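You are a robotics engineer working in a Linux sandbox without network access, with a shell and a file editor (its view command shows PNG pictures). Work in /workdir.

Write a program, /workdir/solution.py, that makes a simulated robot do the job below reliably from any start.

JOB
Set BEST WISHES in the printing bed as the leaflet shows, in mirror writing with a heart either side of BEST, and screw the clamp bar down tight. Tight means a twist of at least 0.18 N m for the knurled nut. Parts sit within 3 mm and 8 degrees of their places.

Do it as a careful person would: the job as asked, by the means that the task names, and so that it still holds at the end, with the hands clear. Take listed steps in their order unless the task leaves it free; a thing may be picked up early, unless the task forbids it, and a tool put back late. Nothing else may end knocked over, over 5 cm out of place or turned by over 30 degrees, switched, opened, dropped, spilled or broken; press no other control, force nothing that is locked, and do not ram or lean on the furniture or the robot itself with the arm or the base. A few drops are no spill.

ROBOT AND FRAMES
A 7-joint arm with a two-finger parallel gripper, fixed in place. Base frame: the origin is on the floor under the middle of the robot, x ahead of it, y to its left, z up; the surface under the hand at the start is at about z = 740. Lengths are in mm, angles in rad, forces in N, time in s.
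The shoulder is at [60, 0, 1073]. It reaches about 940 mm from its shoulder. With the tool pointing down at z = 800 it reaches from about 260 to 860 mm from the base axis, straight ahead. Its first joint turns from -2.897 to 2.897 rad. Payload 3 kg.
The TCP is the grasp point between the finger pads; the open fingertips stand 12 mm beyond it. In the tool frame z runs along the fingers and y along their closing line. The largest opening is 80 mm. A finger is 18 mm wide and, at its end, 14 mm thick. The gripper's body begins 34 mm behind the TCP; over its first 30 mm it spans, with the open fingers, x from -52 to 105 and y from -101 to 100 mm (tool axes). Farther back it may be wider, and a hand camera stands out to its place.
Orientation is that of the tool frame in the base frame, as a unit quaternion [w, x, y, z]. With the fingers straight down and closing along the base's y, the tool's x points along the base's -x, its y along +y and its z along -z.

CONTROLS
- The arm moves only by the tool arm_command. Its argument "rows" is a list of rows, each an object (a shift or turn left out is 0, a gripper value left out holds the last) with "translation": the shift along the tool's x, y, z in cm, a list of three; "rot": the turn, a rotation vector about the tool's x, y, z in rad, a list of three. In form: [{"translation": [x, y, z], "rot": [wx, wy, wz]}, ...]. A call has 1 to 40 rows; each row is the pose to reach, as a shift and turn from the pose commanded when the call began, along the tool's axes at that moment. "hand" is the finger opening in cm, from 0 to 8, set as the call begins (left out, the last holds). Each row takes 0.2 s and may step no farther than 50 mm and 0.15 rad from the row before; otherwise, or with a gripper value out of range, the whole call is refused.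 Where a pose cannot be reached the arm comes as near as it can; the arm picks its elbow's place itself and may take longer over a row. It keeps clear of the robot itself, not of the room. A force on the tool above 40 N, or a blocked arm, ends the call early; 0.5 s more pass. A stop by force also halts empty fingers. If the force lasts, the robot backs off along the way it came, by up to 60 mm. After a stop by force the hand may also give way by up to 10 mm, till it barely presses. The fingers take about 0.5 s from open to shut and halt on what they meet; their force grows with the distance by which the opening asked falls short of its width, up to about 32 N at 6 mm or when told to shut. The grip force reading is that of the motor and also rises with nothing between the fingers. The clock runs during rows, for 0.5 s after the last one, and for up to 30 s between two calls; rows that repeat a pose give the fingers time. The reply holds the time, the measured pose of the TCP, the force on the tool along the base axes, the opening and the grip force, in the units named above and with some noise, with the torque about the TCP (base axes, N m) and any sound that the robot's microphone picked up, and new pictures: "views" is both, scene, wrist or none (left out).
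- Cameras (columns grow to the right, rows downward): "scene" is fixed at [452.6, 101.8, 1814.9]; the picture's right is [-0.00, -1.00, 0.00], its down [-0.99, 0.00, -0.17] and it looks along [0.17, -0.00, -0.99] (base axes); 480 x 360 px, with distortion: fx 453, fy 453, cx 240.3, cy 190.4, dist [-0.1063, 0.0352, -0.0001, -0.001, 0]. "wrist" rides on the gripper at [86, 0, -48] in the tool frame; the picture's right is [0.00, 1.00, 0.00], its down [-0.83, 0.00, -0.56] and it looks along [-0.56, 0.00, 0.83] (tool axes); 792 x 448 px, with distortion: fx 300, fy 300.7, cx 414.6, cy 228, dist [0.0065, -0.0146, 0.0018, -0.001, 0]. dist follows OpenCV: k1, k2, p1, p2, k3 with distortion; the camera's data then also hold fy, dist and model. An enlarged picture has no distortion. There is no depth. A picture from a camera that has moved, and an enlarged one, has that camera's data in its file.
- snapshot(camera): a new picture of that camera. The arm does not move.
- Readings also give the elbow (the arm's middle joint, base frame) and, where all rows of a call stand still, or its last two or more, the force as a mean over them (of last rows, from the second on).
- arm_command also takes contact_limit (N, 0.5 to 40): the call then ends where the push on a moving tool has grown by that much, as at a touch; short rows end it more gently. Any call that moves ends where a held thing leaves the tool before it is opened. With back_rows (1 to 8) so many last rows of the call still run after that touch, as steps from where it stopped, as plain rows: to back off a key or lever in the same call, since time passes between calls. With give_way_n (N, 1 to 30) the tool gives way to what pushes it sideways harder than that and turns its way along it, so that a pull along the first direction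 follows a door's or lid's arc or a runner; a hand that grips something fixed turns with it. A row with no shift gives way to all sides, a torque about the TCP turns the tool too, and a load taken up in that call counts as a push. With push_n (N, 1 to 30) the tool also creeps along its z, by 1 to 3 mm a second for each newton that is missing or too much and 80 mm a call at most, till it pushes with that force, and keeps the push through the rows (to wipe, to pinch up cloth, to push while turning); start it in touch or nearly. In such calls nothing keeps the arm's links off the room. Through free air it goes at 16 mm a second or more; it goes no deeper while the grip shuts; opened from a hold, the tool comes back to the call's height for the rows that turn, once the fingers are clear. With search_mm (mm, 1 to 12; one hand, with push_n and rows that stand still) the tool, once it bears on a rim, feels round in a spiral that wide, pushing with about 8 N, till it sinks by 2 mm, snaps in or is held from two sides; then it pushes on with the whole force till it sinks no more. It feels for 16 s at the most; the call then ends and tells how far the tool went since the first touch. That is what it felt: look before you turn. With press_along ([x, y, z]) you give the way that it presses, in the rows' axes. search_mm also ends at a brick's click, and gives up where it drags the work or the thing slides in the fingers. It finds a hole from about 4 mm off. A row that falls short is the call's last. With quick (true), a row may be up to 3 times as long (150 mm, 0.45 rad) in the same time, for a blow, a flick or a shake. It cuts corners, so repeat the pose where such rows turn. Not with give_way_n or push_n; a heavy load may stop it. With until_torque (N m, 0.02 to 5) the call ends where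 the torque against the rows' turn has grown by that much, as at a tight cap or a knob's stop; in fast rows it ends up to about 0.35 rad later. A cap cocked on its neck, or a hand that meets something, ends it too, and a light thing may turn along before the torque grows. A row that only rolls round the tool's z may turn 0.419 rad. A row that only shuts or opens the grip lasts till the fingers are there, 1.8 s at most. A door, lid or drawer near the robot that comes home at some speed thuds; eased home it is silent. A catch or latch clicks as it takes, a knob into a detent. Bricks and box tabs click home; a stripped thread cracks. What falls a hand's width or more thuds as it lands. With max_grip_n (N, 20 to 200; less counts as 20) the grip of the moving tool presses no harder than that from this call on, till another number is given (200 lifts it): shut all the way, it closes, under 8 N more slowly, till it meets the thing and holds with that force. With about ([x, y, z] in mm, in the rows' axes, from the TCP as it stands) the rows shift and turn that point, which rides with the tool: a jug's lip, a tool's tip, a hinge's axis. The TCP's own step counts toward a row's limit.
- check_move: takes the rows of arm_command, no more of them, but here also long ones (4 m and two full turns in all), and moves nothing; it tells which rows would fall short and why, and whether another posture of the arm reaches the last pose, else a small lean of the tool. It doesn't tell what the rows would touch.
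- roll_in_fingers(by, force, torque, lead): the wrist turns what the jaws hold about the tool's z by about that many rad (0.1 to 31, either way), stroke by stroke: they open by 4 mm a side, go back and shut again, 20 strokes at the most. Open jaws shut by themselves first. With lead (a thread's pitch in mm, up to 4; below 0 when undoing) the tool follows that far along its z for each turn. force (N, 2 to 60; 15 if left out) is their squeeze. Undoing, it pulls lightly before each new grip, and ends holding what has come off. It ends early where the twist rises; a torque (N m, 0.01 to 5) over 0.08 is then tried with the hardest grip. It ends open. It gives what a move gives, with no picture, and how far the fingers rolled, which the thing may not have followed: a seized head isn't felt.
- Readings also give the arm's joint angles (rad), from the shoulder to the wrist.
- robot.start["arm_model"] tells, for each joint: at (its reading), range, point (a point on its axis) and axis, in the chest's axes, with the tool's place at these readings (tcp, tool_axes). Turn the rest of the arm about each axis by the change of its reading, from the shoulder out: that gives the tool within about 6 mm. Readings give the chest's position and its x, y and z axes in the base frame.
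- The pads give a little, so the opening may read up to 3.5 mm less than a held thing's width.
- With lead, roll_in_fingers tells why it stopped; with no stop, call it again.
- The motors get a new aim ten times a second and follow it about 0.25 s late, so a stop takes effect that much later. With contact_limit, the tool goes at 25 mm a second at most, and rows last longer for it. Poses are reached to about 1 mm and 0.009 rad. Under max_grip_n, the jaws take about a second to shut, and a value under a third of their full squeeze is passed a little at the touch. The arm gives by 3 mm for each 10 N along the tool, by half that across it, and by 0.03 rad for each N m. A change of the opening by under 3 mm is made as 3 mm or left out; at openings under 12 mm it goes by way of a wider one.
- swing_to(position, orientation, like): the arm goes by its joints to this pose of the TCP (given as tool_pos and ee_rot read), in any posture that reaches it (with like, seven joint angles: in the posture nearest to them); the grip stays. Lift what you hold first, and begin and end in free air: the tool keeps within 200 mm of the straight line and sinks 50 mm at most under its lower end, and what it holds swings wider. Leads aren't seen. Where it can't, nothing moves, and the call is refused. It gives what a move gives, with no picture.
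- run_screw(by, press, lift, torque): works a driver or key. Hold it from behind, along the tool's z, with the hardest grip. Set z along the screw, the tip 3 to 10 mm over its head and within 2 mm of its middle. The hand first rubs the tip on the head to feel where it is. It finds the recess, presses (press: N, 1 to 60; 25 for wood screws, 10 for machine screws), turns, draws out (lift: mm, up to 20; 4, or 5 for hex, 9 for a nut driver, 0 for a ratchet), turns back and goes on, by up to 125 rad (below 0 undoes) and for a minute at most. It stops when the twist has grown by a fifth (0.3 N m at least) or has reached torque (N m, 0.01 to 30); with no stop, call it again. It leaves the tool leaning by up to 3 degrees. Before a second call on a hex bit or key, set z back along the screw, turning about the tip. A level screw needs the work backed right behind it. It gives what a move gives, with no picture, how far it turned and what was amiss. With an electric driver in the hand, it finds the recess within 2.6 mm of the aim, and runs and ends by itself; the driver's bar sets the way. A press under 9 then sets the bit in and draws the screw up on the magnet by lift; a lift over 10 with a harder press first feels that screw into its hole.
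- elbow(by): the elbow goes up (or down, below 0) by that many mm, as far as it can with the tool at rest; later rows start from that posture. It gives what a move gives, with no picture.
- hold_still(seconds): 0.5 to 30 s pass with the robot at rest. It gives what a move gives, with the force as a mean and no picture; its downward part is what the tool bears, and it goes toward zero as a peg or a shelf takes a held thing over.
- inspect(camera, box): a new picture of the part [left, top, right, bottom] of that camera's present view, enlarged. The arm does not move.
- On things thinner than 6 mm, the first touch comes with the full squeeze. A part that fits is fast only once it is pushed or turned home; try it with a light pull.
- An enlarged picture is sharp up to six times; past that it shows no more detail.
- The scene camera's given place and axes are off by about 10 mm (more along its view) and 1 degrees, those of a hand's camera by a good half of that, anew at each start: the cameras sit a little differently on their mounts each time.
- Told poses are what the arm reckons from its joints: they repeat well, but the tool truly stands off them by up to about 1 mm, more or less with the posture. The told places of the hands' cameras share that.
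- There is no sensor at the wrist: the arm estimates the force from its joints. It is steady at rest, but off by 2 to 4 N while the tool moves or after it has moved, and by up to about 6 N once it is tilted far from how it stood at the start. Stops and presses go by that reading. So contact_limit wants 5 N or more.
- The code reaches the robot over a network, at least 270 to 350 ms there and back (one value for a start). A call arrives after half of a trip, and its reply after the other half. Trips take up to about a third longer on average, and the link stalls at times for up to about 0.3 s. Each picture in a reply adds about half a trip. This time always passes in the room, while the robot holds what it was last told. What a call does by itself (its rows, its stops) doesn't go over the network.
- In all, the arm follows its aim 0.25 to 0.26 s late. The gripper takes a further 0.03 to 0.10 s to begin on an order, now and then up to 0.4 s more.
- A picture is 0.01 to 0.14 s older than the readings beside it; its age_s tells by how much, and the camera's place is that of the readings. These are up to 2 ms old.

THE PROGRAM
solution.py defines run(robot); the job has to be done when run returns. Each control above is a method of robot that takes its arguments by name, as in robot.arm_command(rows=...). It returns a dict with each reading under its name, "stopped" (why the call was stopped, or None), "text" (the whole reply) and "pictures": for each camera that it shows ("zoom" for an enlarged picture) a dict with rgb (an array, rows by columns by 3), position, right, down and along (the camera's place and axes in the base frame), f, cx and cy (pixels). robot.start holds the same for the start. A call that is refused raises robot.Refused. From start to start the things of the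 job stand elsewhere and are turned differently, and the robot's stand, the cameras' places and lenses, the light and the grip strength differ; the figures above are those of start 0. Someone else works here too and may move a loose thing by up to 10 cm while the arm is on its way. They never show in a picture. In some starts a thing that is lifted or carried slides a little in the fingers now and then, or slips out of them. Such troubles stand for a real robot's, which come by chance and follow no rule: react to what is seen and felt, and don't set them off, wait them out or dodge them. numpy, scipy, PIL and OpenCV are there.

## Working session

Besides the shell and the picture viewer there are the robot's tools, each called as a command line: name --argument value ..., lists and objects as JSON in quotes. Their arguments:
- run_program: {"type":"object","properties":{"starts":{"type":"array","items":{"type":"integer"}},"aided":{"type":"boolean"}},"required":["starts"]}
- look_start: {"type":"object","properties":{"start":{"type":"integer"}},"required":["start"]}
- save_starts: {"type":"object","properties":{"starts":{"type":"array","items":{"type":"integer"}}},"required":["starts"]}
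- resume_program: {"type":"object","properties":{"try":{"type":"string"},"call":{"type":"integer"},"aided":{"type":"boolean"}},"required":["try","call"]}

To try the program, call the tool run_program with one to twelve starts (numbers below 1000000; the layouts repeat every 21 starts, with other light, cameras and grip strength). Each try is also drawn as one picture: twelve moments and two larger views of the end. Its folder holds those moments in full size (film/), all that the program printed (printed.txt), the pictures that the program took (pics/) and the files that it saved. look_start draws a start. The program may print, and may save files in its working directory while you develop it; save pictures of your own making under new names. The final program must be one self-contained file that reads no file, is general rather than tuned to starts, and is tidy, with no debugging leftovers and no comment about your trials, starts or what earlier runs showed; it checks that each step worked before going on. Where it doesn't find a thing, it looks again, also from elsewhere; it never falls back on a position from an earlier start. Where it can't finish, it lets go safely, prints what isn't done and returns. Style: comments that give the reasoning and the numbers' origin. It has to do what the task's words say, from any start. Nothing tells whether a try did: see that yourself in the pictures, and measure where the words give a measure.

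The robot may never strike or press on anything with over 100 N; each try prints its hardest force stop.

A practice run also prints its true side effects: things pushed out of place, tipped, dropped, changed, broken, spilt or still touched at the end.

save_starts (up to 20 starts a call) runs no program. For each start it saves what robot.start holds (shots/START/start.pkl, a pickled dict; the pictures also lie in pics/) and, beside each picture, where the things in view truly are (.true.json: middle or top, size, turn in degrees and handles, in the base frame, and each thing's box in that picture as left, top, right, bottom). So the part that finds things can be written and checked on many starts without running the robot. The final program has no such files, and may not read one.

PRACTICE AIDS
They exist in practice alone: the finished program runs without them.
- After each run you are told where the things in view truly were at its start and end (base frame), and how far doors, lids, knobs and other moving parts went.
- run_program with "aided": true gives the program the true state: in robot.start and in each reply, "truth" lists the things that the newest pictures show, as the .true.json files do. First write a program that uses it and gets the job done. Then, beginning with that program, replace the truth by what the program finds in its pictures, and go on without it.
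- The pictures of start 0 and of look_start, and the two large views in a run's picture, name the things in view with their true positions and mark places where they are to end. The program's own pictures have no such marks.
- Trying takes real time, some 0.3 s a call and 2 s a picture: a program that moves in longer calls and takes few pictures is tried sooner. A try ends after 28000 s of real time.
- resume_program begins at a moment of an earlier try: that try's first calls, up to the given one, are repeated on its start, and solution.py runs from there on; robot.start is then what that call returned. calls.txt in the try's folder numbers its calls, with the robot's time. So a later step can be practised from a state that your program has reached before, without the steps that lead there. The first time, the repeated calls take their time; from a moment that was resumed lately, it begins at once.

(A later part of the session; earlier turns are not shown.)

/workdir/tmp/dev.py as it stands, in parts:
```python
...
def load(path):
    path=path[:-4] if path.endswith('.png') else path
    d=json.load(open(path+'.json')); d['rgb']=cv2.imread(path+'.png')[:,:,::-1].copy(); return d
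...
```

```bash
cd /workdir && cat src/c_view.py src/d_arm.py
```

```text
# ---------------------------------------------------------------------------
# Pictures, and fitting shapes to the edges in them.
# ---------------------------------------------------------------------------

FAINT = 0.08    # a relative step of brightness that is as likely grain as an edge


class Mount:
    """How the hand's camera truly sits against its told place; shared by all its pictures."""

    def __init__(self):
        self.shift = np.eye(4)


class View:
    """An undistorted picture. Covers are the (shape, pose) pairs that may hide things in it."""

    def __init__(self, image, told, f, centre, mount, covers=()):
        self.image, self.told, self.f, self.centre = image, told, f, np.asarray(centre, float)
        self.mount, self.covers = mount, list(covers)
        self.heeded = np.ones(image.shape[:2], np.float32)      # 0 where edges are accounted for
        self.blurred = functools.cache(
            lambda level: cv2.GaussianBlur(image, (0, 0), 0.7 * 2 ** level))

    @classmethod
    def of(cls, picture, mount, covers=()):
        rgb, f, centre = picture["rgb"], picture["f"], (picture["cx"], picture["cy"])
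        if "dist" in picture:
            lens = np.array([[f, 0, centre[0]], [0, picture["fy"], centre[1]], [0, 0, 1]])
            plain = lens.copy()
            plain[1, 1] = f
            rgb = cv2.undistort(rgb, lens, np.array(picture["dist"]), None, plain)
        axes = squared(np.array([picture["right"], picture["down"], picture["along"]]).T)
        image = rgb.astype(np.float32) + 12     # contrasts are ratios; this tames grain in the dark
        return cls(image, pose(picture["position"], axes), f, centre, mount, covers)

    @property
    def camera(self):
        return self.told @ self.mount.shift

    @property
    def eye(self):
        return self.camera[:3, 3]

    def project(self, points):
        seen = carry(inverse(self.camera), points)
        return seen[..., :2] / np.maximum(seen[..., 2:], 1e-3) * self.f + self.centre

    def scale(self, point):
        """Pixels for each mm at that point."""
        return self.f / max((point - self.eye) @ self.camera[:3, 2], 1.0)

    def on_level(self, pixels, height):
        """Where the pixels' rays meet a height."""
        flat = (np.asarray(pixels, float) - self.centre) / self.f
        rays = np.concatenate([flat, np.ones_like(flat[..., :1])], axis=-1) @ self.camera[:3, :3].T
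        return self.eye + rays * (height - self.eye[2]) / np.minimum(rays[..., 2:], -1e-3)

    def pick(self, pixels, blur=1.0):
        """Colours at a two-way array of pixels, smoothed over about blur pixels."""
        pixels = pixels.astype(np.float32)
        image = self.blurred(max(0, round(math.log2(max(blur, 1)))))
        return cv2.remap(image, pixels[..., 0], pixels[..., 1], cv2.INTER_LINEAR,
                         borderMode=cv2.BORDER_REPLICATE)

    def shows(self, points, border=3):
        """Which points are in the picture and behind none of the covers."""
        pixels, eye = self.project(points), self.eye
        size = np.array(self.image.shape[1::-1])
        shown = ((pixels > border) & (pixels < size - 1 - border)).all(axis=1)
        rays = unit(points - eye)
        for shape, frame in self.covers:
            middle = carry(frame, shape.middle) - eye
            near = shown & (middle @ middle - (rays @ middle) ** 2 < shape.radius ** 2)
            if near.any():
                back = inverse(frame)
                shown[near] = shape.cast(carry(back, eye), carry(back, points[near]))[0] > 0.995
        return shown

    def slopes(self):
        """Relative steps of each colour over two pixels, to the right and downward."""
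        return [cv2.Sobel(np.log(self.image), -1, dx, 1 - dx, scale=0.25) * self.heeded[..., None]
                for dx in (1, 0)]

    def rays(self):
        """For each pixel, the point on its ray that lies 100 mm ahead."""
        pixels = np.indices(self.image.shape[:2])[::-1].transpose(1, 2, 0)
        flat = (pixels - self.centre) / self.f
        return carry(self.camera, 100 * np.dstack([flat, np.ones(flat.shape[:2])]))

    def but(self, covers):
        """The same picture with more covers."""
        other = copy.copy(self)
        other.covers = self.covers + list(covers)
        return other

    def aimed(self, point, radius, step, along=None):
        """The picture as a camera at the same place would take it that looks along a direction
        (at the point, if none is given) and shows so much around the point, step mm a pixel."""
        along = unit(point - self.eye) if along is None else along
        right = unit(np.cross(self.camera[:3, 1], along))
        camera = pose(self.eye, np.c_[right, np.cross(along, right), along])
        seen, half = carry(inverse(camera), point), math.ceil(radius / step)
        image = np.zeros((2 * half + 1, 2 * half + 1, 3), np.float32)
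        other = View(image, camera, seen[2] / step, half - seen[:2] / step, Mount(), self.covers)
        pixels = self.project(other.rays()).astype(np.float32)
        image[:] = self.pick(pixels, 0.7 * step * self.scale(point))
        other.heeded = cv2.remap(self.heeded, pixels[..., 0], pixels[..., 1], cv2.INTER_NEAREST)
        return other


def visible_edges(view, shape, frame, spacing):
    """The shape's edge points that the view shows: in space, in the picture, their normals there
    and the step of shade along these."""
    points, along, step = shape.outline(carry(inverse(frame), view.eye), spacing)
    points, along = carry(frame, points), along @ frame[:3, :3].T
    keep = view.shows(points)
    points, pixels = points[keep], view.project(points[keep])
    tangents = unit(view.project(points + 0.1 * along[keep]) - pixels)
    return points, pixels, tangents[:, ::-1] * (1, -1), step[keep]


def find_edges(view, pixels, normals, steps, reach):
    """For each point: how far along its normal the picture's edge lies (within reach pixels), and
    how clear it is, from 0 to 1. Edges that run another way or step the wrong way don't count."""
    pace = max(1.0, reach / 5)
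    count = math.ceil(reach / pace) + 2
    offsets = np.arange(-count, count + 1) * pace
    line = pixels[:, None] + offsets[:, None] * normals[:, None]
    aside = pace * (normals[:, ::-1] * (1, -1))[:, None]
    before, middle, after = (view.pick(line + k * aside, pace) for k in (-1, 0, 1))
    profile = (before + middle + after) / 3
    across, along = profile[:, 2:] - profile[:, :-2], (after - before)[:, 1:-1]
    strength = np.linalg.norm(across, axis=2)
    strength[across.sum(axis=2) * steps[:, None] < 0] = 0
    left, centre, right = strength[:, :-2], strength[:, 1:-1], strength[:, 2:]
    across, along = (np.linalg.norm(slope / profile[:, 1:-1], axis=2) for slope in (across, along))
    clear = np.maximum(across - 1.5 * along, 0)[:, 1:-1]
    clear = (centre > left) * (centre >= right) * clear / (clear + FAINT)
    offsets = offsets[2:-2] + pace * (left - right) / np.minimum(2 * (left + right) - 4 * centre, -1e-6)
    best = (clear * np.exp(-0.5 * (offsets / (reach + 0.5)).clip(-3, 3) ** 2)).argmax(axis=1)
    rows = np.arange(len(pixels))
    return offsets[rows, best].clip(-2 * reach, 2 * reach), clear[rows, best]


def spacing_of(shape):
    """Enough edge points for a steady fit, whatever the size."""
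    return max(1.5, shape.radius / 30)


def support(views, shape, frame):
    """How well the pictures bear out the shape's edges at that pose, from 0 to 1."""
    total, count = 0.0, 0
    for view in views:
        points, pixels, normals, steps = visible_edges(view, shape, frame, spacing_of(shape))
        if len(points):
            slack = max(1.0, 0.5 * view.scale(points.mean(axis=0)))
            offsets, clear = find_edges(view, pixels, normals, steps, 1.5 * slack)
            total += np.sum(clear * np.exp(-0.5 * (offsets / slack) ** 2))
            count += len(points)
    return total / max(count, 30)


def loose(shift, tilt, axes=np.eye(3)):
    """Weights for what is known of a pose: its spreads along and about some axes."""
    both = np.kron(np.eye(2), axes)
    spread = np.r_[np.broadcast_to(shift, 3), np.broadcast_to(tilt, 3)]
    return both @ np.diag(spread ** -2.0) @ both.T


def fit(views, shape, frame, reach, known, calibrate=False):
    """The pose near frame at which the shape's edges lie on those in the pictures: robust least
    squares, looking reach mm far at first and half as far each time. With calibrate, the camera's
    mount is fitted along with it."""
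    first, mount = frame, views[0].mount
    # The task gives the mount as off by some 6 mm and 0.6 degrees; without calibrate it is fixed.
    weights = np.zeros((12, 12))
    weights[:6, :6], weights[6:, 6:] = known, loose(8, 0.015) * (1 if calibrate else 1e12)
    was = np.eye(4) if calibrate else mount.shift
    reaches = [reach / 1.6 ** k for k in range(12) if reach / 1.6 ** k > 0.7]
    for reach in reaches + [0.7, 0.6]:
        rates, misses, clears, slacks = [], [], [], []
        for view in views:
            points, pixels, normals, steps = visible_edges(view, shape, frame, spacing_of(shape))
            if len(points) < 8:
                continue
            camera, scale = view.camera, view.scale(points.mean(axis=0))
            offsets, clear = find_edges(view, pixels, normals, steps, max(reach * scale, 1.5))
            seen = carry(inverse(camera), points)
            side = np.c_[normals, -np.sum(normals * (pixels - view.centre), axis=1) / view.f]
            way = side @ camera[:3, :3].T
            rates.append(np.c_[way, np.cross(points - frame[:3, 3], way), -side, -np.cross(seen, side)])
            misses.append(offsets * seen[:, 2] / view.f)
            # Neighbouring points err alike: a picture counts as 20 points good to 0.2 mm.
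            clears.append(clear * 20 / 0.2 ** 2 / max(len(points), 20))
            slacks.append(np.full(len(points), max(reach / 2.5, 0.5 / scale)))
        if not rates:
            break
        rates, misses, clears, slacks = map(np.concatenate, (rates, misses, clears, slacks))
        gone = np.r_[difference(frame, first), difference(mount.shift, was)]
        step, slack = np.zeros(12), 4.0
        for _ in range(6):
            trust = clears / (1 + ((misses - rates @ step) / (slack * slacks)) ** 2) / max(reach, 1) ** 2
            step = np.linalg.solve(rates.T * trust @ rates + weights,
                                   rates.T * trust @ misses - weights @ gone)
            slack = max(slack / 2, 1)
        frame = nudged(frame, step[:6])
        if calibrate:
            mount.shift = mount.shift @ nudged(np.eye(4), step[6:])
    return frame


def edge_layers(view):
    """How clear a thin edge is at each pixel, for twelve directions of its normal."""
    right, down = view.slopes()
    angles = np.arange(12) * math.pi / 12
    across = np.array([np.linalg.norm(math.cos(a) * right + math.sin(a) * down, axis=2) for a in angles])
    layers = []
    for angle, step, along in zip(angles, across, np.roll(across, 6, axis=0)):
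        # A soft shadow is as steep two pixels aside; a true edge isn't.
        way = round(2 * math.sin(angle)), round(2 * math.cos(angle))
        aside = np.minimum(np.roll(step, way, (0, 1)), np.roll(step, (-way[0], -way[1]), (0, 1)))
        clear = np.maximum(step - 2.5 * along - aside, 0)
        layers.append(clear / (clear + FAINT))
    return layers


def search(view, shape, frames, reach, step, along=None):
    """Tries each pose at all shifts of up to reach mm, in steps of about step mm, across the line
    of sight (or across the direction along). Gives (score, shifted pose) for each, best first."""
    middle = np.mean([carry(frame, shape.middle) for frame in frames], axis=0)
    pool = 3 if step * view.scale(middle) > 4 else 1
    small = view.aimed(middle, 1.5 * shape.radius + reach + 3 * step, step / pool, along)
    half, square, layers = math.ceil(reach / step), np.ones((3, 3)), []
    for layer in edge_layers(small):
        exact = cv2.dilate(layer, np.ones((pool, pool)))[::pool, ::pool]
        near = cv2.dilate(exact, square)
        layers.append(np.pad(0.35 * exact + 0.45 * near + 0.2 * cv2.dilate(near, square), half + 1))
    windows = np.lib.stride_tricks.sliding_window_view(np.array(layers), (2 * half + 1,) * 2, axis=(1, 2))
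    found = []
    for frame in frames:
        _, pixels, normals, _ = visible_edges(small, shape, frame, 2 * spacing_of(shape))
        layer = np.round(np.arctan2(normals[:, 1], normals[:, 0]) * 12 / math.pi).astype(int) % 12
        column, row = np.round(pixels / pool).astype(int).T + 1
        # The 40 keeps poses that show few edges from winning by luck.
        scores = windows[layer, row, column].sum(axis=0) / (len(pixels) + 40)
        shift = (np.array(np.unravel_index(scores.argmax(), scores.shape))[::-1] - half) * step
        found.append((scores.max(), shifted(frame, small.camera[:3, :2] @ shift)))
    return sorted(found, key=lambda entry: -entry[0])


@functools.cache
def glyph_sheets():
    """The glyphs as bitmaps 24 mm wide with 0.1 mm to a pixel."""
    sheets = np.zeros((len(GLYPHS), 241, 241), np.uint8)
    for sheet, text in zip(sheets, GLYPHS.values()):
        rings = [np.array([pair.split(",") for pair in ring.split()], np.int32) + 120
                 for ring in text.split("/")]
        cv2.fillPoly(sheet, rings, 1)
    return sheets.astype(np.float32)


def glyph_ink(right, up):
    """Ink at these places (a row each, mm from the middle) for each glyph (a column each)."""
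    column, row = (np.clip(np.round(10 * mm + 120), 0, 240).astype(int) for mm in (right, up))
    return glyph_sheets()[np.arange(len(GLYPHS)), row, column]


def misprint(views, frame):
    """How badly the ink that shows on a block at that pose agrees with each glyph (mean square;
    a row each, the second column for the block turned round), and the mm² of its top and of its
    printed sides that this rests on."""
    errors, whole, areas = np.zeros((len(GLYPHS), 2)), 0.0, np.zeros(2)
    for view in views:
        middle = carry(frame, (0, 0, 21))
        step = max(0.3, 0.7 / view.scale(middle))
        small = view.aimed(middle, 18, step)
        size, back = small.image.shape[0], inverse(frame)
        eye, targets = carry(back, small.eye), carry(back, small.rays().reshape(-1, 3))
        hits = eye + np.minimum(BLOCK.cast(eye, targets)[0], 1e3)[:, None] * (targets - eye)
        x, y, z = hits.T
        shown = view.shows(carry(frame, hits))
        wall = shown & (z > FOOT_TOP + 1.5) & (z < BODY_TOP - 1)
        top = shown & (abs(z - BODY_TOP) < 0.01) & (abs(x) < 7.3) & (abs(y) < 8.3)
        side = wall & (abs(abs(y) - 9) < 0.01) & (abs(x) < 7.2)
        flank = wall & (abs(abs(x) - 8) < 0.01) & (abs(y) < 8.2)
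        green, seen, mask = small.image[..., 1].ravel(), np.zeros(size * size), np.zeros(size * size)
        for face in (top, side, flank):
            if face.sum() * step ** 2 > 25:
                # Ink has about 0.3 of the bare wood's brightness, the shade beside it over 0.8.
                seen[face] = np.clip((0.85 - green[face] / np.percentile(green[face], 92)) / 0.5, 0, 1)
                mask[face] = step ** 2
        drawn = np.zeros((size * size, len(GLYPHS), 2), np.float32)
        for height in np.linspace(BODY_TOP, GLYPH_TOP, 4) if eye[2] > GLYPH_TOP else ():
            raised = eye + (targets - eye) * (height - eye[2]) / np.minimum(targets - eye, -1e-6)[:, 2:]
            drawn = np.maximum(drawn, np.dstack([glyph_ink(-way * raised[:, :1], way * raised[:, 1:2])
                                                 for way in (1, -1)]))
        printed = glyph_ink((-np.sign(y) * x)[side, None] / PRINT_WIDE,
                            (z[side, None] - PRINT_MIDDLE) / PRINT_HIGH)
        drawn[side, 1:] = printed[:, 1:, None]      # the hearts have no print
        rows, columns = np.nonzero(mask.reshape(size, size)[2:-2, 2:-2])
        seen = seen.reshape(size, size)[rows + 2, columns + 2, None]
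        slack, squares = range(-2, 3) if step < 0.4 else range(-1, 2), []
        for blur in (1.0, 2.0):     # the cameras differ in sharpness
            soft = cv2.GaussianBlur(drawn.reshape(size, size, -1), (0, 0), blur)
            squares += [np.sum((soft[rows + 2 + down, columns + 2 + right] - seen) ** 2, axis=0)
                        for down in slack for right in slack]
        errors += np.min(squares, axis=0).reshape(-1, 2)
        whole += len(rows)
        areas = np.maximum(areas, [mask[top].sum(), mask[side].sum()])
    return errors / max(whole, 1), areas


def spots(view, height):
    """Places at that height where sharp edges run in all directions within a block's size.
    Blocks give 0.25 and more, the mat's grid under 0.09."""
    scale = view.scale(view.on_level(np.array(view.image.shape[1::-1]) / 2, height))
    right, down = (cv2.GaussianBlur(slope, (0, 0), 0.7) for slope in view.slopes())
    size = np.sum(right ** 2 + down ** 2, axis=2)
    weight = size / (size ** 2 + 0.2 ** 4)
    xx, xy, yy = (cv2.GaussianBlur(np.sum(a * b, axis=2) * weight, (0, 0), 8 * scale)
                  for a, b in ((right, right), (right, down), (down, down)))
    busy = ((xx + yy) / 2 - np.hypot((xx - yy) / 2, xy)) * scale
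    peak = busy == cv2.dilate(busy, np.ones((int(24 * scale) | 1,) * 2))
    rows, columns = np.nonzero(peak & (busy > 0.11))
    order = np.argsort(-busy[rows, columns])
    return view.on_level(np.c_[columns, rows][order], height)


def spill(views, place):
    """A function that tells what share of the edges near the place lie outside a part's outline."""
    smalls = [view.aimed(place, 32, 0.8) for view in views]
    sizes = [np.sum(np.square(small.slopes()), axis=(0, 3)) for small in smalls]
    edges = [size ** 2 / (size ** 2 + 0.25 ** 4) for size in sizes]

    def share(part):
        outside = 0.0
        for small, edge in zip(smalls, edges):
            inside = np.zeros(edge.shape, np.uint8)
            cv2.fillConvexPoly(inside, cv2.convexHull(small.project(part.corners).astype(np.int32)), 1)
            outside += edge[cv2.dilate(inside, np.ones((7, 7))) == 0].sum()
        return outside / (sum(edge.sum() for edge in edges) + 1)

    return share
# ---------------------------------------------------------------------------
# The arm: its kinematics, and moves given as poses in the base frame.
# ---------------------------------------------------------------------------

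DOWN = np.diag([-1.0, 1.0, -1.0])   # fingers down, camera on the side of the robot
JOINT_MARGIN = 0.07                 # rad kept from the end of each joint's range
LEAST_BEND = 0.74                   # the elbow is stretched at 0.47; this keeps 7 mm of reach


class Setback(Exception):
    """A step didn't work; it can be tried again after a new look."""


class Dropped(Setback):
    """The carried thing is no longer in the fingers."""


class Chain:
    """The arm's joints after robot.start["arm_model"], for many postures at once."""

    def __init__(self, start):
        model = start["arm_model"]
        chest = pose(start["chest position"], np.array(start["chest axes"]).T)
        self.at = np.array(model["at"])
        self.low, self.high = np.array(model["range"]).T + [[JOINT_MARGIN], [-JOINT_MARGIN]]
        self.low[3] = LEAST_BEND
        self.points = carry(chest, model["point"])
        self.axes = unit(model["axis"]) @ chest[:3, :3].T
        self.tool = chest @ pose(model["tcp"], squared(np.array(model["tool_axes"]).T))
        self.cross = np.cross(np.eye(3), self.axes[:, None])

    def forward(self, joints):
        """The tool's poses, and a point on each joint's axis with that axis."""
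        angle = (np.atleast_2d(joints) - self.at)[..., None, None]
        links = np.tile(np.eye(4), (len(angle), 7, 1, 1))
        links[..., :3, :3] += (np.sin(angle) * self.cross
                               + (1 - np.cos(angle)) * (self.cross @ self.cross))
        links[..., :3, 3] = self.points - np.einsum("njab,jb->nja", links[..., :3, :3], self.points)
        for j in range(1, 7):
            links[:, j] = links[:, j - 1] @ links[:, j]
        points = np.einsum("njab,jb->nja", links[..., :3, :3], self.points) + links[..., :3, 3]
        axes = np.einsum("njab,jb->nja", links[..., :3, :3], self.axes)
        return links[:, 6] @ self.tool, points, axes

    def step(self, joints, goals, wish):
        """One least-squares step toward the goals, with the spare freedom spent on wish.
        Also gives the error before the step: 300 mm count as much as 1 rad."""
        tools, points, axes = self.forward(joints)
        twist = Rotation.from_matrix(goals[:, :3, :3] @ tools[:, :3, :3].transpose(0, 2, 1))
        error = np.c_[(goals - tools)[:, :3, 3] / 300, twist.as_rotvec()]
        rates = np.concatenate([np.cross(axes, tools[:, None, :3, 3] - points) / 300, axes], axis=2)
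        solver = rates @ np.linalg.inv(rates.transpose(0, 2, 1) @ rates + 1e-4 * np.eye(6))
        move = wish + np.einsum("njk,nk->nj", solver, error - np.einsum("njk,nj->nk", rates, wish))
        move /= np.maximum(np.abs(move).max(axis=1, keepdims=True) / 0.4, 1)
        return joints + move, np.linalg.norm(error, axis=1)

    def solve(self, goals):
        """Postures with the elbow up for these poses, and how strained each is (inf: none)."""
        goals = np.asarray(goals)
        joints = np.tile([0, 0.6, 0, 1.8, 0, 0.8, 0.0], (len(goals), 1))
        joints[:, 0] = np.arctan2(goals[:, 1, 3], goals[:, 0, 3] - self.points[0, 0])
        rest = self.forward(joints)[0][:, :3, :3].transpose(0, 2, 1) @ goals[:, :3, :3]
        roll = np.arctan2(rest[:, 1, 0] - rest[:, 0, 1], rest[:, 0, 0] + rest[:, 1, 1])
        middle = (self.low[6] + self.high[6]) / 2
        joints[:, 6] = wrap(roll - middle) + middle
        for count in range(30):
            wish = 0.5 * (np.maximum(self.low + 0.25 - joints, 0)
                          - np.maximum(joints - self.high + 0.25, 0))
            wish[:, 2] -= 0.25 * joints[:, 2]
            joints, error = self.step(joints, goals, wish * (count < 24))
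            joints = np.clip(joints, self.low, self.high)
        room = np.minimum(joints - self.low, self.high - joints)
        strain = np.maximum(0.3 - room, 0).sum(axis=1) * 3 + 0.3 * np.abs(joints[:, 2])
        return joints, np.where(error < 0.003, strain, np.inf)

    def follow(self, joints, path):
        """The postures along a path of close poses, moving the joints least as the robot does;
        None if a joint would run out of its range."""
        joints, out = np.array([joints], float), []
        low = np.minimum(self.low - 0.04, joints[0] - 0.02)
        high = np.maximum(self.high + 0.04, joints[0] + 0.02)
        for goal in path:
            for _ in range(3):
                joints, error = self.step(joints, goal[None], 0 * joints)
            if error[0] > 0.005 or (joints < low).any() or (joints > high).any():
                return None
            out.append(joints[0])
        return np.array(out)


def between(a, b, reach=45.0, angle=0.135):
    """Poses on the straight way from a to b (b included), at most this far apart; a row may
    step 50 mm and 0.15 rad."""
    twist = turn_vector(b[:3, :3] @ a[:3, :3].T)
    way = np.r_[b[:3, 3] - a[:3, 3], twist]
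    count = max(1, math.ceil(np.linalg.norm(way[:3]) / reach),
                math.ceil(np.linalg.norm(twist) / angle))
    return [nudged(a, way * k / count) for k in range(1, count + 1)]


def through(poses, **pace):
    return [p for a, b in zip(poses, poses[1:]) for p in between(a, b, **pace)]


class Arm:
    """Sends poses as rows. Rows count from the commanded pose, which the robot doesn't tell
    and which its sticking joints miss by up to 1 mm, so a Kalman filter keeps track of it."""

    SCATTER = np.diag([0.5 ** 2] * 3 + [0.004 ** 2] * 3)

    def __init__(self, robot):
        self.robot = robot
        self.chain = Chain(robot.start)
        self.read(robot.start)
        self.aim, self.doubt = self.tool, self.SCATTER

    def read(self, reply):
        self.reply = reply
        w, x, y, z = reply["ee_rot"]
        self.tool = pose(reply["tool_pos"], Rotation.from_quat([x, y, z, w]).as_matrix())
        self.joints = np.array(reply["joint angles"])
        self.gap = reply["finger_gap"]
        return reply

    def restart(self, reply):
        """After a stop or one of the robot's own motions, the command is the measured pose."""
        self.read(reply)
        self.aim, self.doubt = self.tool, self.SCATTER
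        return reply

    def run(self, path, **options):
        """Goes through poses that are a row apart. Gives the reason of a stop, or None."""
        path = list(path)
        while path:
            # A call has 40 rows at most, and its turns have to stay under half a circle.
            count = 1
            while count < min(len(path), 40) and apart(self.aim, path[count])[1] < 2.8:
                count += 1
            part, path = path[:count], path[count:]
            steps = [inverse(self.aim) @ goal for goal in part]
            rows = [{"translation": (step[:3, 3] / 10).tolist(), "rot": turn_vector(step).tolist()}
                    for step in steps]
            reply = self.read(self.robot.arm_command(rows=rows, **options))
            if reply["stopped"] or apart(self.tool, part[-1])[0] > 8:
                self.restart(reply)
                return reply["stopped"] or "the arm fell short"
            self.track(part[-1], touching="contact_limit" in options)
        return None

    def track(self, goal, touching):
        spread = np.eye(6)
        spread[:3, 3:] = np.cross(goal[:3, 3] - self.aim[:3, 3], np.eye(3))
        self.aim = goal
        self.doubt = spread @ self.doubt @ spread.T + 0.01 * self.SCATTER
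        if not touching:
            gain = self.doubt @ np.linalg.inv(self.doubt + self.SCATTER)
            miss = np.r_[(self.tool - goal)[:3, 3], turn_vector(self.tool[:3, :3] @ goal[:3, :3].T)]
            self.aim = nudged(goal, gain @ miss)
            self.doubt = self.doubt - gain @ self.doubt

    def swing(self, goal, joints):
        x, y, z, w = Rotation.from_matrix(goal[:3, :3]).as_quat().tolist()
        try:
            self.restart(self.robot.swing_to(position=goal[:3, 3].tolist(),
                                             orientation=[w, x, y, z], like=joints.tolist()))
        except self.robot.Refused as refusal:
            raise Setback(f"no swing: {refusal}") from refusal
```

```bash
cd /workdir && cat src/e_world.py tmp/dev.py tmp/t1.py
```

```text
# ---------------------------------------------------------------------------
# What is known of the table, and recognising things on it.
# ---------------------------------------------------------------------------

def ratios(colours):
    """Logs of green over red and of green over blue."""
    logs = np.log(colours)
    return logs[..., 1] - logs[..., 0], logs[..., 1] - logs[..., 2]


def green(over_red, over_blue):
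    """The mat's colour in any light: its logs are 0.30 to 0.46 and 0.13 to 0.28."""
    return (over_red > 0.18) & (over_blue > 0.07)


def blobs(mask, least):
    """The masks of the patches that are at least so many cells wide, the largest first."""
    solid = cv2.morphologyEx(mask.astype(np.uint8), cv2.MORPH_OPEN, np.ones((least, least)))
    _, labels, stats, _ = cv2.connectedComponentsWithStats(solid)
    return [labels == k + 1 for k in np.argsort(-stats[1:, cv2.CC_STAT_AREA])]


def colour_map(views, cells, test):
    """Which cells of a level grid pass a test of their colour in any of the views."""
    passed = np.zeros(cells.shape[:2], bool)
    for view in views:
        shown = view.shows(cells.reshape(-1, 3)).reshape(passed.shape)
        passed |= shown & test(*ratios(view.pick(view.project(cells))))
    return passed


def level_grid(xs, ys, height):
    return grid(xs, ys, [height]).reshape(len(xs), len(ys), 3)


def rectangle(points):
    """Frame (x along its length, y away from the robot) and sides of the box round points."""
    middle, sides, angle = cv2.minAreaRect(points[:, :2].astype(np.float32))
    angle = math.radians(angle if sides[0] > sides[1] else angle + 90)
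    frame = upright([*middle, points[0, 2]], angle)
    return (frame if frame[:2, 1] @ middle > 0 else frame @ HALF_TURN), sorted(sides)[::-1]


def find_mat(views):
    """The largest green patch within reach: its frame and sides, or None."""
    cells = level_grid(np.arange(-300, 1200, 5), np.arange(-1100, 1100, 5), MAT_TOP)
    patches = blobs(colour_map(views, cells, green), 3)
    return rectangle(cells[patches[0]]) if patches and patches[0].sum() > 800 else None


def all_attitudes(shape):
    """Rotations about 15 degrees apart, without those that a shape's symmetry repeats."""
    heights = np.linspace(1, -1, 170)
    poles = [turn(Z * 2.39996 * k) @ turn(Y * math.acos(h)) for k, h in enumerate(heights)]
    spins = [0] if shape is NUT else np.arange(12) * math.pi / 12
    return [pole @ turn(Z * spin) for pole in poles for spin in spins]


def centred(shape, middle, axes):
    return pose(middle - axes @ shape.middle, axes)


def distinct(found, count):
    """The first poses of a search that differ in more than their spin by half a turn."""
    kept = []
    for _, frame in found:
        if all(min(apart(frame, other)[1], apart(frame @ HALF_TURN, other)[1]) > 0.35
               for other in kept):
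            kept.append(frame)
            if len(kept) == count:
                break
    return kept


def judge(views, shape, frame):
    """How well the pictures show that shape at that pose, and the part it would be. A block is
    turned so that its glyph stands the right way, and named if no other glyph comes near."""
    score = support(views, shape, frame)
    if shape is not BLOCK:
        return score, Part(next(name for name in SHAPES if SHAPES[name] is shape), frame)
    errors, (top, sides) = misprint(views, frame)
    best, second = np.argsort(errors.min(axis=1))[:2]
    error = errors[best].min()
    read = (top > 60 or sides > 90) and errors[second].min() > 1.25 * error + 0.004
    part = Part(list(GLYPHS)[best] if read else None, frame @ HALF_TURN if errors[best].argmin() else frame)
    part.dbg = score, error, errors[second].min(), abs(errors[best, 0] - errors[best, 1]), top, sides
    return score - 3 * error, part


class World:
    """The mat, the leaflet, the loose parts and, as outlines, whatever else lies about."""

    def __init__(self, mat):
        self.mat, self.leaflet = mat, mat @ LEAFLET_ON_MAT
        self.parts, self.cloth, self.strangers = [], [], []

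    def named(self, name):
        return [part for part in self.parts if part.name == name]

    def floor(self, points, margin=0.0):
        """Height of the mat or the table under points; margin widens the mat."""
        inside = (abs(carry(inverse(self.mat), points)[..., :2]) < MAT_HALF + margin).all(axis=-1)
        return np.where(inside, MAT_TOP, MAT_TOP - MAT_THICK)

    def covers(self, *but):
        return [(LEAFLET, self.leaflet)] + [(p.solid, p.frame) for p in self.parts if p not in but]

    def shift(self, part, frame):
        """Notes a part's new pose; what sits in the bed goes along with it."""
        if part.shape is BED:
            for rider in self.parts:
                if rider.seated:
                    rider.frame = frame @ inverse(part.frame) @ rider.frame
        part.frame = frame

    # --- finding the large things ---

    def map_cloth(self, views):
        """The folded shirt beside the mat: green or teal patches off the mat."""
        cells = carry(self.mat, level_grid(np.arange(-750, 750, 5), np.arange(-420, 330, 5), 5))
        teal = colour_map(views, cells, lambda red, blue: (red > 0.08) & (blue > -0.2))
        off = self.floor(cells, margin=15) < MAT_TOP
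        self.cloth = [cells[patch] for patch in blobs(teal & off, 3) if patch.sum() > 60]

    def find_bed(self, view):
        """The bed anywhere on or beside the mat, with its y away from the robot."""
        view, found = view.but([(LEAFLET, self.leaflet)]), []
        for x in (-330, -110, 110, 330):
            frames = [self.mat @ upright((x, -40, 0), a) for a in span(-1.55, 1.55, 0.07)]
            found += search(view, BED, frames, 170, 2.5, -Z)[:1]
        return max(found, key=lambda entry: entry[0])

    def find_bar(self, views):
        """Where the largest blue patch lies, and along which way; or None."""
        cells = carry(self.mat, level_grid(np.arange(-650, 650, 4), np.arange(-480, 330, 4), 3))
        views = [view.but([(LEAFLET, self.leaflet)]) for view in views]
        patches = blobs(colour_map(views, cells, lambda red, blue: (red > 0.25) & (blue < -0.25)), 3)
        return rectangle(cells[patches[0]])[0] if patches and patches[0].sum() > 150 else None

    # --- finding the small things ---

    def beyond_known(self, view):
        """The view without the edges of known things. Of the flat ones only the edges are left
        out, as something may lie on them. Edges amid green are shadows on the mat."""
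        mask = np.zeros(view.image.shape[:2], np.uint8)

        def fill(points):
            if (carry(inverse(view.camera), points)[:, 2] > 5).all():
                hull = cv2.convexHull(view.project(points).astype(np.int32))
                cv2.fillConvexPoly(mask, hull, 1)

        for shape, frame in [(MAT, self.mat)] + self.covers():
            if shape in (MAT, BED, BAR):
                for column, row in visible_edges(view, shape, frame, 1.0)[1].astype(int):
                    mask[row, column] = 1
            else:
                fill(carry(frame, shape.corners))
        for patch in self.cloth:
            rim = patch[cv2.convexHull(patch[:, :2].astype(np.float32), returnPoints=False)[:, 0]]
            fill((rim[:, None] + grid((-15, 15), (-15, 15), (-13, 25))).reshape(-1, 3))
        coarse = view.rays()[::4, ::4]
        far = view.eye + 3 * (coarse.reshape(-1, 3) - view.eye)
        hand = ~view.shows(far, border=-9).reshape(coarse.shape[:2])
        mask |= cv2.dilate(cv2.resize(hand.astype(np.uint8), mask.shape[::-1]), np.ones((15, 15)))
        width = int(4 * view.scale(view.on_level(np.array(mask.shape[::-1]) / 2, MAT_TOP))) | 1
        bare = cv2.erode(green(*ratios(view.blurred(0))).astype(np.uint8), np.ones((7, 7)))
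        view = view.but(self.covers())
        view.heeded = np.float32(1 - (cv2.dilate(mask, np.ones((width, width))) | bare))
        return view

    def unexplained(self, view):
        """Places where the view shows something unknown, on the table round the mat."""
        places = spots(self.beyond_known(view), MAT_TOP + 15)
        x, y, _ = carry(inverse(self.mat), places).T
        return places[(abs(x) < 600) & (y > -480) & (y < 300)]

    def on_floor(self, views, shape, frame, reach):
        """The fit of a part that stands upright on the mat or on the table."""
        place = np.array([*frame[:2, 3], self.floor(frame[:3, 3])])
        start = upright(place, heading(frame[:3, 0]))
        spin = 0.003 if shape is NUT else 0.3
        return fit(views, shape, start, reach, loose((9, 9, 0.15), (0.003, 0.003, spin)))

    def standing_at(self, view, place):
        """The best guess at a block or nut that stands near the place: (score, part)."""
        view, guesses = view.but(self.covers()), []
        for shape, angles, count in ((BLOCK, np.arange(24) * math.pi / 24, 2), (NUT, [0], 1)):
            height = self.floor(place) + shape.middle[2]
            middle = view.on_level(view.project(place), height)
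            found = search(view, shape, [centred(shape, middle, turn(Z * a)) for a in angles], 14, 1.0, -Z)
            guesses += [judge([view], shape, self.on_floor([view], shape, frame, 2))
                        for frame in distinct(found, count)]
        return max(guesses, key=lambda guess: guess[0])

    def lying_at(self, views, place):
        """The best guess at a block or nut near the place, in any attitude: (score, part). Each
        view in turn gives attitudes and a line of sight, the one before it the place on that line."""
        outside = spill([self.beyond_known(view) for view in views], place)
        views, guesses = [view.but(self.covers()) for view in views], []
        for (shape, count), k in itertools.product(((BLOCK, 12), (NUT, 3)), range(len(views))):
            frames = [centred(shape, place, axes) for axes in all_attitudes(shape)]
            for frame in distinct(search(views[k], shape, frames, 20, 1.1), count):
                if len(views) > 1:
                    line = unit(carry(frame, shape.middle) - views[k].eye)
                    frames = [shifted(frame, line * mm) for mm in span(-40, 25, 2.5)]
                    frame = search(views[k - 1], shape, frames, 1, 1.1)[0][1]
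                guesses.append(judge(views, shape, fit(views, shape, frame, 4, loose(9, 0.3))))
        return max(guesses, key=lambda guess: guess[0] - 0.5 * outside(guess[1]))
import json,pickle,glob,time,sys,os
for _f in sorted(glob.glob('/workdir/src/*.py')): exec(compile(open(_f).read(),_f,'exec'))
np.set_printoptions(precision=2,suppress=True,linewidth=160)
def load(path):
    path=path[:-4] if path.endswith('.png') else path
    d=json.load(open(path+'.json')); d['rgb']=cv2.imread(path+'.png')[:,:,::-1].copy(); return d
def bgr(v): return (v.image-12).clip(0,255).astype(np.uint8)[:,:,::-1].copy()
def draw(v,items,im=None,col=(0,0,255)):
    im=bgr(v) if im is None else im
    for sh,T in items:
        for p in visible_edges(v,sh,T,max(.5,2.5/v.scale(T[:3,3])))[1]: cv2.circle(im,(int(p[0]*16),int(p[1]*16)),10,col,-1,cv2.LINE_AA,4)
    return im
def label(im,t,p=(4,16),col=(0,255,255)):
    cv2.putText(im,t,(int(p[0]),int(p[1])),0,.5,(0,0,0),3); cv2.putText(im,t,(int(p[0]),int(p[1])),0,.5,col,1); return im
def mont(ims,cols,sc=1,name='tmp/a.png'):
    ims=[cv2.resize(i,None,fx=sc,fy=sc,interpolation=cv2.INTER_AREA) for i in ims]
    h=max(i.shape[0] for i in ims); w=max(i.shape[1] for i in ims)
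    ims=[cv2.copyMakeBorder(i,0,h-i.shape[0],0,w-i.shape[1],0) for i in ims]
    while len(ims)%cols: ims.append(ims[0]*0)
    cv2.imwrite('/workdir/'+name,np.vstack([np.hstack(ims[i:i+cols]) for i in range(0,len(ims),cols)]))
def truth(n):
    T={}
    for c in('scene','wrist'):
        for t in json.load(open(f'/workdir/shots/{n}/pics/000_{c}.true.json'))['things']: T[(t['name'],tuple(t['centre']))]=t
    return list(T.values())
SETS=[0,3,4,5,7,8,10,12,14,15,16,17,20]
def dataset(n,mount):
    d=f'/workdir/runs/{"011" if n==4 else "012"}_start{n}'
    log=json.load(open(d+'/log.json')); fs=[f for f in sorted(glob.glob(d+'/pics/*.png')) if '/000_' not in f]
    out={}
    for l,f in zip(log['log'],fs): out.setdefault(l['tag'],[]).append(View.of(load(f),mount))
    out['last']=[View.of(load(fs[-1]),mount)]
    out['mat']=upright(log['mat'][0],log['mat'][1]-math.pi/2)
    return out
from dev import *
from scipy.optimize import least_squares
res={}
for n in SETS:
    m=Mount(); D=dataset(n,m); t=time.time(); v=D['over'][0]; M=D['mat']
    best=[]
    for x in(-220,0,220):
        best+=search(v,BED,[M@upright((x,0,0),a) for a in np.radians(np.arange(-90,90,4))],140,2.5,-Z)[:2]
    best.sort(key=lambda e:-e[0])
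    B=fit([v],BED,best[0][1],6,loose((20,20,8),(.01,.01,.2)))
    vs=D['bed']
    Bs=[fit([w],BED,search(w,BED,[nudged(B,np.r_[0,0,dz,0,0,a]) for a in(-.03,0,.03) for dz in(-10,0,10)],30,1.5)[0][1],6,loose(20,.03)) for w in vs]
    s1=[round(support([w],BED,b),2) for w,b in zip(vs,Bs)]
    px=[w.project(carry(b,BED.corners)) for w,b in zip(vs,Bs)]
    B=upright([*B[:2,3],748],heading(B[:3,0]))
    def miss(x):
        m.shift=nudged(np.eye(4),x[:6]); b=nudged(B,np.r_[x[6:8],0,0,0,x[8]])
        return np.concatenate([(w.project(carry(b,BED.corners))-p).ravel() for w,p in zip(vs,px)])
    r=least_squares(miss,np.zeros(9),loss='soft_l1',x_scale='jac'); miss(r.x); B=nudged(B,np.r_[r.x[6:8],0,0,0,r.x[8]])
    B1=fit(vs,BED,B,2,loose((9,9,.3),(.002,.002,.1)),True)
    print(n,np.array(s1),np.array([round(support([w],BED,B1),2) for w in vs]),B1[:3,3],B1[:2,2]*1000,difference(m.shift,np.eye(4))*[1,1,1,1000,1000,1000],[t['centre'] for t in truth(n) if 'bed' in t['name']])
    res[n]=(B1,m.shift)
pickle.dump(res,open('cal.pkl','wb'))
```

```bash
cd /workdir && cat tmp/collect.py && cat tmp/t8.py tmp/t9.py && ls tmp runs && python -c "
import json
d=json.load(open('shots/20/pics/000_scene.true.json'))
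for t in d['things']: print(t)
"
```

```text
def run(robot):
    import json
    arm=Arm(robot); ch=arm.chain
    def told(p): return pose(p['position'],squared(np.array([p['right'],p['down'],p['along']]).T))
    M=inverse(arm.tool)@told(robot.start['pictures']['wrist']); w=robot.start['pictures']['wrist']
    log=[]
    def mat_of(pics):
        xs=np.arange(1200,100,-4.); ys=np.arange(1100,-600,-4.); P=grid(xs,ys,[748]); m=0
        for p in pics:
            K=np.array([[p['f'],0,p['cx']],[0,p['fy'],p['cy']],[0,0,1]]); rgb=cv2.undistort(p['rgb'],K,np.array(p['dist']))
            q=carry(inverse(told(p)),P); uv=(q[:,:2]/np.maximum(q[:,2:],1e-3)*p['f']+[p['cx'],p['cy']]).reshape(len(xs),len(ys),2).astype(np.float32)
            L=np.log(cv2.remap(cv2.GaussianBlur(rgb,(3,3),0),uv[...,0],uv[...,1],cv2.INTER_LINEAR).astype(np.float32)+6)
            m=m|cv2.morphologyEx(((L[...,1]-L[...,0]>.2)&(L[...,1]-L[...,2]>.08)).astype(np.uint8),cv2.MORPH_OPEN,np.ones((3,3)))
        n,lab,st,_=cv2.connectedComponentsWithStats(m); k=1+st[1:,4].argmax()
        r=cv2.minAreaRect(P[(lab==k).ravel(),:2].astype(np.float32)); a=r[2] if r[1][0]<r[1][1] else r[2]-90
        return np.array([*r[0],748]),np.radians((a+90)%180-90)
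    def go(G,**kw):
        q,s=ch.solve([G]); q=q[0]
        if not np.isfinite(s[0]): return False
        n=int(np.abs(q-arm.joints).max()/.1)+2
        way=list(ch.forward(np.linspace(arm.joints,q,n))[0]); way[0]=arm.aim; way[-1]=G
        for p in way[1:-1]: p[2,3]=max(p[2,3],min(way[0][2,3],G[2,3]))
        path=through(way); f=ch.follow(arm.joints,path)
        r=arm.run(path,**kw)
        if abs(arm.joints[2]-q[2])>.5:
            t=arm.reply['clock']; arm.swing(G,q); print('swing',arm.reply['clock']-t,(arm.tool-G)[:3,3].round(1),arm.joints,q.round(2))
        return True
    def view(T,dist,az,el,off):
        R=turn(Z*az)@turn(-Y*(el+off-0.596))@DOWN
        d=level(az)*math.sin(el)-Z*math.cos(el)
        return pose(T-dist*d-R@M[:3,3],R)
    def zoom(P,tag):
        q=carry(inverse(arm.tool@M),P); uv=q[:,:2]/q[:,2:]*w['f']+[w['cx'],w['cy']]
        c=(uv.max(0)+uv.min(0))/2; h=min(448,max(75,np.ptp(uv[:,1]),np.ptp(uv[:,0])*448/792)); sz=np.array([h*792/448,h])
        l=np.clip(c-sz/2,0,[792,448]-sz)
        r=robot.inspect(camera='wrist',box=[int(x) for x in np.r_[l,l+sz]])
        keep(r['pictures']['zoom'],tag,r)
    def keep(p,tag,r):
        log.append(dict(tag=tag,pos=list(map(float,p['position'])),cx=float(p['cx']),cy=float(p['cy']),truth=r.get('truth')))
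    c,a=mat_of(robot.start['pictures'].values())
    go(view(c,480,a,0.45,0.15),views='wrist'); p=arm.reply['pictures']['wrist']; keep(p,'over',arm.reply)
    c,a=mat_of([p]); MT=pose(c,turn(Z*(a-math.pi/2))); print('mat',c,a)
    truth=robot.start['truth']+arm.reply['truth']
    zoom(carry(MT,grid([-240,240],[180,350],[-8,270])[[0,3,4,7]]),'leaflet')
    b=[t for t in truth if t['name']=='printing bed'][0]; B=pose([*b['centre'][:2],748],turn(Z*np.radians(b['yaw'])))
    for az,el,off in((0,.55,.25),(-1.5,.35,.15),(0,.1,.2),(1.5,.6,.15),(2.6,.2,.25)):
        for e2 in(el,el-.2,el+.2):
            if go(view(B[:3,3],290,a+az,e2,off)): zoom(carry(B,grid([-120,120],[-65,65],[8])),'bed'); break
    go(view(c,480,a,0.45,0.15))
    for i,y in enumerate((-250,-65,120)):
        for x in (-340,0,340)[::1 if i%2==0 else -1]:
            T=carry(MT,[x,y,10])
            for el in(.15,.3,.45,.6):
                if go(view(T,380,a,el,.22)): zoom(carry(MT,grid([x-195,x+195],[y-110,y+110],[10])),'tile'); break
    seen=set()
    for t in truth:
        k=tuple(t['centre'])
        if k in seen or not(t['tilt']>0 or t['foot_top_z'][0]<745 or t['name']=='clamp bar'): continue
        seen.add(k); T=np.array(k); s=125 if t['name']=='clamp bar' else 45
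        for az in((0.3,) if s>100 else (-1.3,0.3,1.9)):
            for el in(.6,.8,.4):
                G=view(T,170+s,heading(T)+az,el,.1)
                if G[0,3]<800 and go(G): zoom(T+grid([-s,s],[-s,s],[0]),'close'); break
    json.dump(dict(log=log,mat=[c.tolist(),a]),open('log.json','w'))
    go(view(c+level(a)*60,480,a,0.6,0.0),views='wrist')
from dev import *
cal=pickle.load(open('cal.pkl','rb')); ims=[]
def tname(t): return t['name'].replace('letter ','').replace(' block','').replace('knurled ','').replace('clamp ','')
for n in map(int,sys.argv[1:]) if len(sys.argv)>1 else SETS:
    m=Mount(); m.shift=cal[n][1]; D=dataset(n,m); W=World(cal[n][2]); W.parts.append(Part('bed',cal[n][0])); t0=time.time()
    vs=D['tile']; W.map_cloth(vs); b=W.find_bar(vs); cl=[v for v in D['close'] if v.shows(carry(b,BAR.corners)).all()][-1:]
    fr=[b@pose(axes=turn(Y*a)@turn(X*c)@turn(Z*e)) for a in span(-.15,.15,.075) for c in span(-.3,.3,.15) for e in(-.04,0,.04)]
    B=fit(cl,BAR,search(cl[0],BAR,fr,20,2)[0][1],6,loose(9,.3)); W.parts.append(Part('bar',B))
    tr=truth(n); tb=[t for t in tr if tname(t)=='bar'][0]
    print('==',n,'bar %.2f'%support(cl,BAR,B),W.parts[-1].middle-tb['centre'],'tilt %.0f'%math.degrees(math.acos(B[2,2])),tb['tilt'],'cloth',[len(c) for c in W.cloth])
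    good=[];bad=[]
    for v in vs:
        for p in W.unexplained(v):
            if not v.shows(p+grid((-20,20),(-20,20),(-15,15))).all(): continue
            if any(np.linalg.norm(q.middle-p)<20 for q in W.parts[2:]): continue
            s,q=W.standing_at(v,p); t=min(tr,key=lambda t:np.linalg.norm(q.middle-t['centre'])); d=q.middle-t['centre']
            ok=np.linalg.norm(d)<4 and tname(t).lower()==str(q.name).lower() and t['tilt']==0
            dy=wrap(heading(q.frame[:3,0])-math.radians(t['yaw'])) if q.name!='nut' else 0
            if s>.38 and q.name: W.parts.append(q)
            if ok and s>.38 and (abs(dy)<.1 or q.name in'HI') or (q.name in('N','O','R') and s>.38 and np.linalg.norm(d)>25): good.append((s,*getattr(q,'dbg',(s,0,1))[:3],np.linalg.norm(d) if ok else 0))
            else: print('  ',q.name,'%.2f'%s,np.array(getattr(q,'dbg',[]))*[100,100,100,100,1,1][:len(getattr(q,'dbg',[]))],q.middle.round(),tname(t),t['tilt'],d.round(),'%.0f'%math.degrees(dy))
    g=np.array(good); print('  good',len(g),'min score %.2f edges %.2f max err %.3f min ratio %.2f maxd %.1f'%(g[:,0].min(),g[:,1].min(),g[:,2].max(),(g[:,3]/(g[:,2]+1e-9)).min(),g[:,4].max()),'left',[p.round()[:2].tolist() for v in vs for p in W.unexplained(v)],'%.0fs'%(time.time()-t0))
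    pickle.dump([(p.name,p.frame) for p in W.parts],open(f'w{n}.pkl','wb'))
from dev import *
cal=pickle.load(open('cal.pkl','rb')); ims=[]
def tname(t): return t['name'].replace('letter ','').replace(' block','').replace('knurled ','').replace('clamp ','')
for n in SETS:
    m=Mount(); m.shift=cal[n][1]; D=dataset(n,m); W=World(cal[n][2]); W.parts=[Part(*p) for p in pickle.load(open(f'w{n}.pkl','rb'))]
    for t in truth(n):
        if 'block' not in t['name'] or not(t['tilt']>0 or t['foot_top_z'][0]<745): continue
        c=np.array(t['centre']); W.parts=[p for p in W.parts if np.linalg.norm(p.middle-c)>12]
        vs=[v for v in D['close'] if np.linalg.norm(v.project(c)-(396,224))<150 and np.linalg.norm(v.eye-c)<240]
        for k in range(len(vs)):
            use=[vs[k],vs[(k+1)%len(vs)]][:len(vs)]; t0=time.time()
            s,q=W.lying_at(use,c+(5,-6,6))
            print(n,tname(t),t['tilt'],'|',q.name,'%.2f'%s,np.array(getattr(q,'dbg',[0]*6))*[100,100,100,100,1,1],q.middle-c,'tilt %.0f'%math.degrees(math.acos(q.frame[2,2])),'%.1fs'%(time.time()-t0))
            if k==0: ims.append(label(draw(use[0],[(q.shape,q.frame)])[60:400,220:570].copy(),f'{n} {q.name}'))
mont(ims,6,.9)
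runs:
002_start1
004_start0
005_start20
006_start0
007_start0
008_start0
009_start0
010_start21
011_start4
012_start0
012_start10
012_start12
012_start14
012_start15
012_start16
012_start17
012_start20
012_start3
012_start5
012_start7
012_start8

tmp:
a.png
b.png
bed.pkl
cal.pkl
collect.py
dev.py
fitbed.py
fitbed2.py
fitrest.py
gl.pkl
hand.py
kin.py
mat.py
mont.py
t1.py
t10.py
t11.py
t12.py
t2.py
t3.py
t4.py
t5.py
t6.py
t7.py
t8.py
t9.py
tr.py
v0.py
w0.pkl
w10.pkl
w12.pkl
w14.pkl
w15.pkl
w16.pkl
w17.pkl
w20.pkl
w3.pkl
w4.pkl
w5.pkl
w7.pkl
w8.pkl
{'name': 'printing bed', 'centre': [690.0, 90.0, 763.0], 'size': [220.0, 108.0, 31.0], 'yaw': 71.0, 'tilt': 0, 'foot_top_z': [748.0, 779.0], 'box': [202, 182, 280, 225]}
{'name': 'heart block', 'centre': [650.0, -67.0, 764.0], 'size': [16.0, 26.0, 32.0], 'yaw': 147.0, 'tilt': 0, 'foot_top_z': [748.0, 780.0], 'box': [275, 175, 284, 187]}
{'name': 'letter b block', 'centre': [613.0, 475.0, 764.0], 'size': [16.0, 26.0, 32.0], 'yaw': -23.0, 'tilt': 0, 'foot_top_z': [748.0, 780.0], 'box': [166, 279, 178, 294]}
{'name': 'letter e block', 'centre': [632.0, 327.0, 764.0], 'size': [16.0, 26.0, 32.0], 'yaw': -6.0, 'tilt': 0, 'foot_top_z': [748.0, 780.0], 'box': [199, 244, 210, 258]}
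{'name': 'letter s block', 'centre': [523.0, 33.0, 764.0], 'size': [16.0, 26.0, 32.0], 'yaw': -124.0, 'tilt': 0, 'foot_top_z': [748.0, 780.0], 'box': [292, 206, 300, 218]}
{'name': 'letter t block', 'centre': [617.0, -175.0, 764.0], 'size': [16.0, 26.0, 32.0], 'yaw': 161.0, 'tilt': 0, 'foot_top_z': [748.0, 780.0], 'box': [300, 165, 309, 175]}
{'name': 'heart block', 'centre': [738.0, 254.0, 764.0], 'size': [16.0, 26.0, 32.0], 'yaw': 159.0, 'tilt': 0, 'foot_top_z': [748.0, 780.0], 'box': [189, 215, 199, 228]}
{'name': 'letter w block', 'centre': [544.0, -237.0, 764.0], 'size': [16.0, 26.0, 32.0], 'yaw': 61.0, 'tilt': 0, 'foot_top_z': [748.0, 780.0], 'box': [328, 164, 336, 174]}
{'name': 'letter i block', 'centre': [706.0, 422.0, 764.0], 'size': [16.0, 26.0, 32.0], 'yaw': 137.0, 'tilt': 0, 'foot_top_z': [748.0, 780.0], 'box': [156, 253, 166, 265]}
{'name': 'letter s block', 'centre': [750.0, -86.0, 764.0], 'size': [16.0, 26.0, 32.0], 'yaw': -91.0, 'tilt': 0, 'foot_top_z': [748.0, 780.0], 'box': [254, 163, 263, 173]}
{'name': 'letter h block', 'centre': [845.0, -124.0, 748.0], 'size': [16.0, 26.0, 32.0], 'yaw': 101.0, 'tilt': 90, 'foot_top_z': [740.0, 756.0]}
{'name': 'letter e block', 'centre': [771.0, 313.0, 764.0], 'size': [16.0, 26.0, 32.0], 'yaw': -38.0, 'tilt': 0, 'foot_top_z': [748.0, 780.0], 'box': [167, 222, 177, 233]}
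{'name': 'letter s block', 'centre': [532.0, 404.0, 764.0], 'size': [16.0, 26.0, 32.0], 'yaw': -21.0, 'tilt': 0, 'foot_top_z': [748.0, 780.0], 'box': [208, 278, 221, 293]}
{'name': 'clamp bar', 'centre': [498.0, 149.0, 756.0], 'size': [212.0, 44.0, 17.0], 'yaw': -135.0, 'tilt': 0, 'foot_top_z': [748.0, 765.0], 'box': [244, 230, 320, 248]}
{'name': 'knurled nut', 'centre': [727.0, 463.0, 755.0], 'size': [26.0, 26.0, 14.0], 'yaw': 1.0, 'tilt': 0, 'foot_top_z': [748.0, 762.0], 'box': [139, 260, 150, 270]}
{'name': 'knurled nut', 'centre': [747.0, -254.0, 755.0], 'size': [26.0, 26.0, 14.0], 'yaw': -55.0, 'tilt': 0, 'foot_top_z': [748.0, 762.0], 'box': [282, 146, 289, 152]}
```

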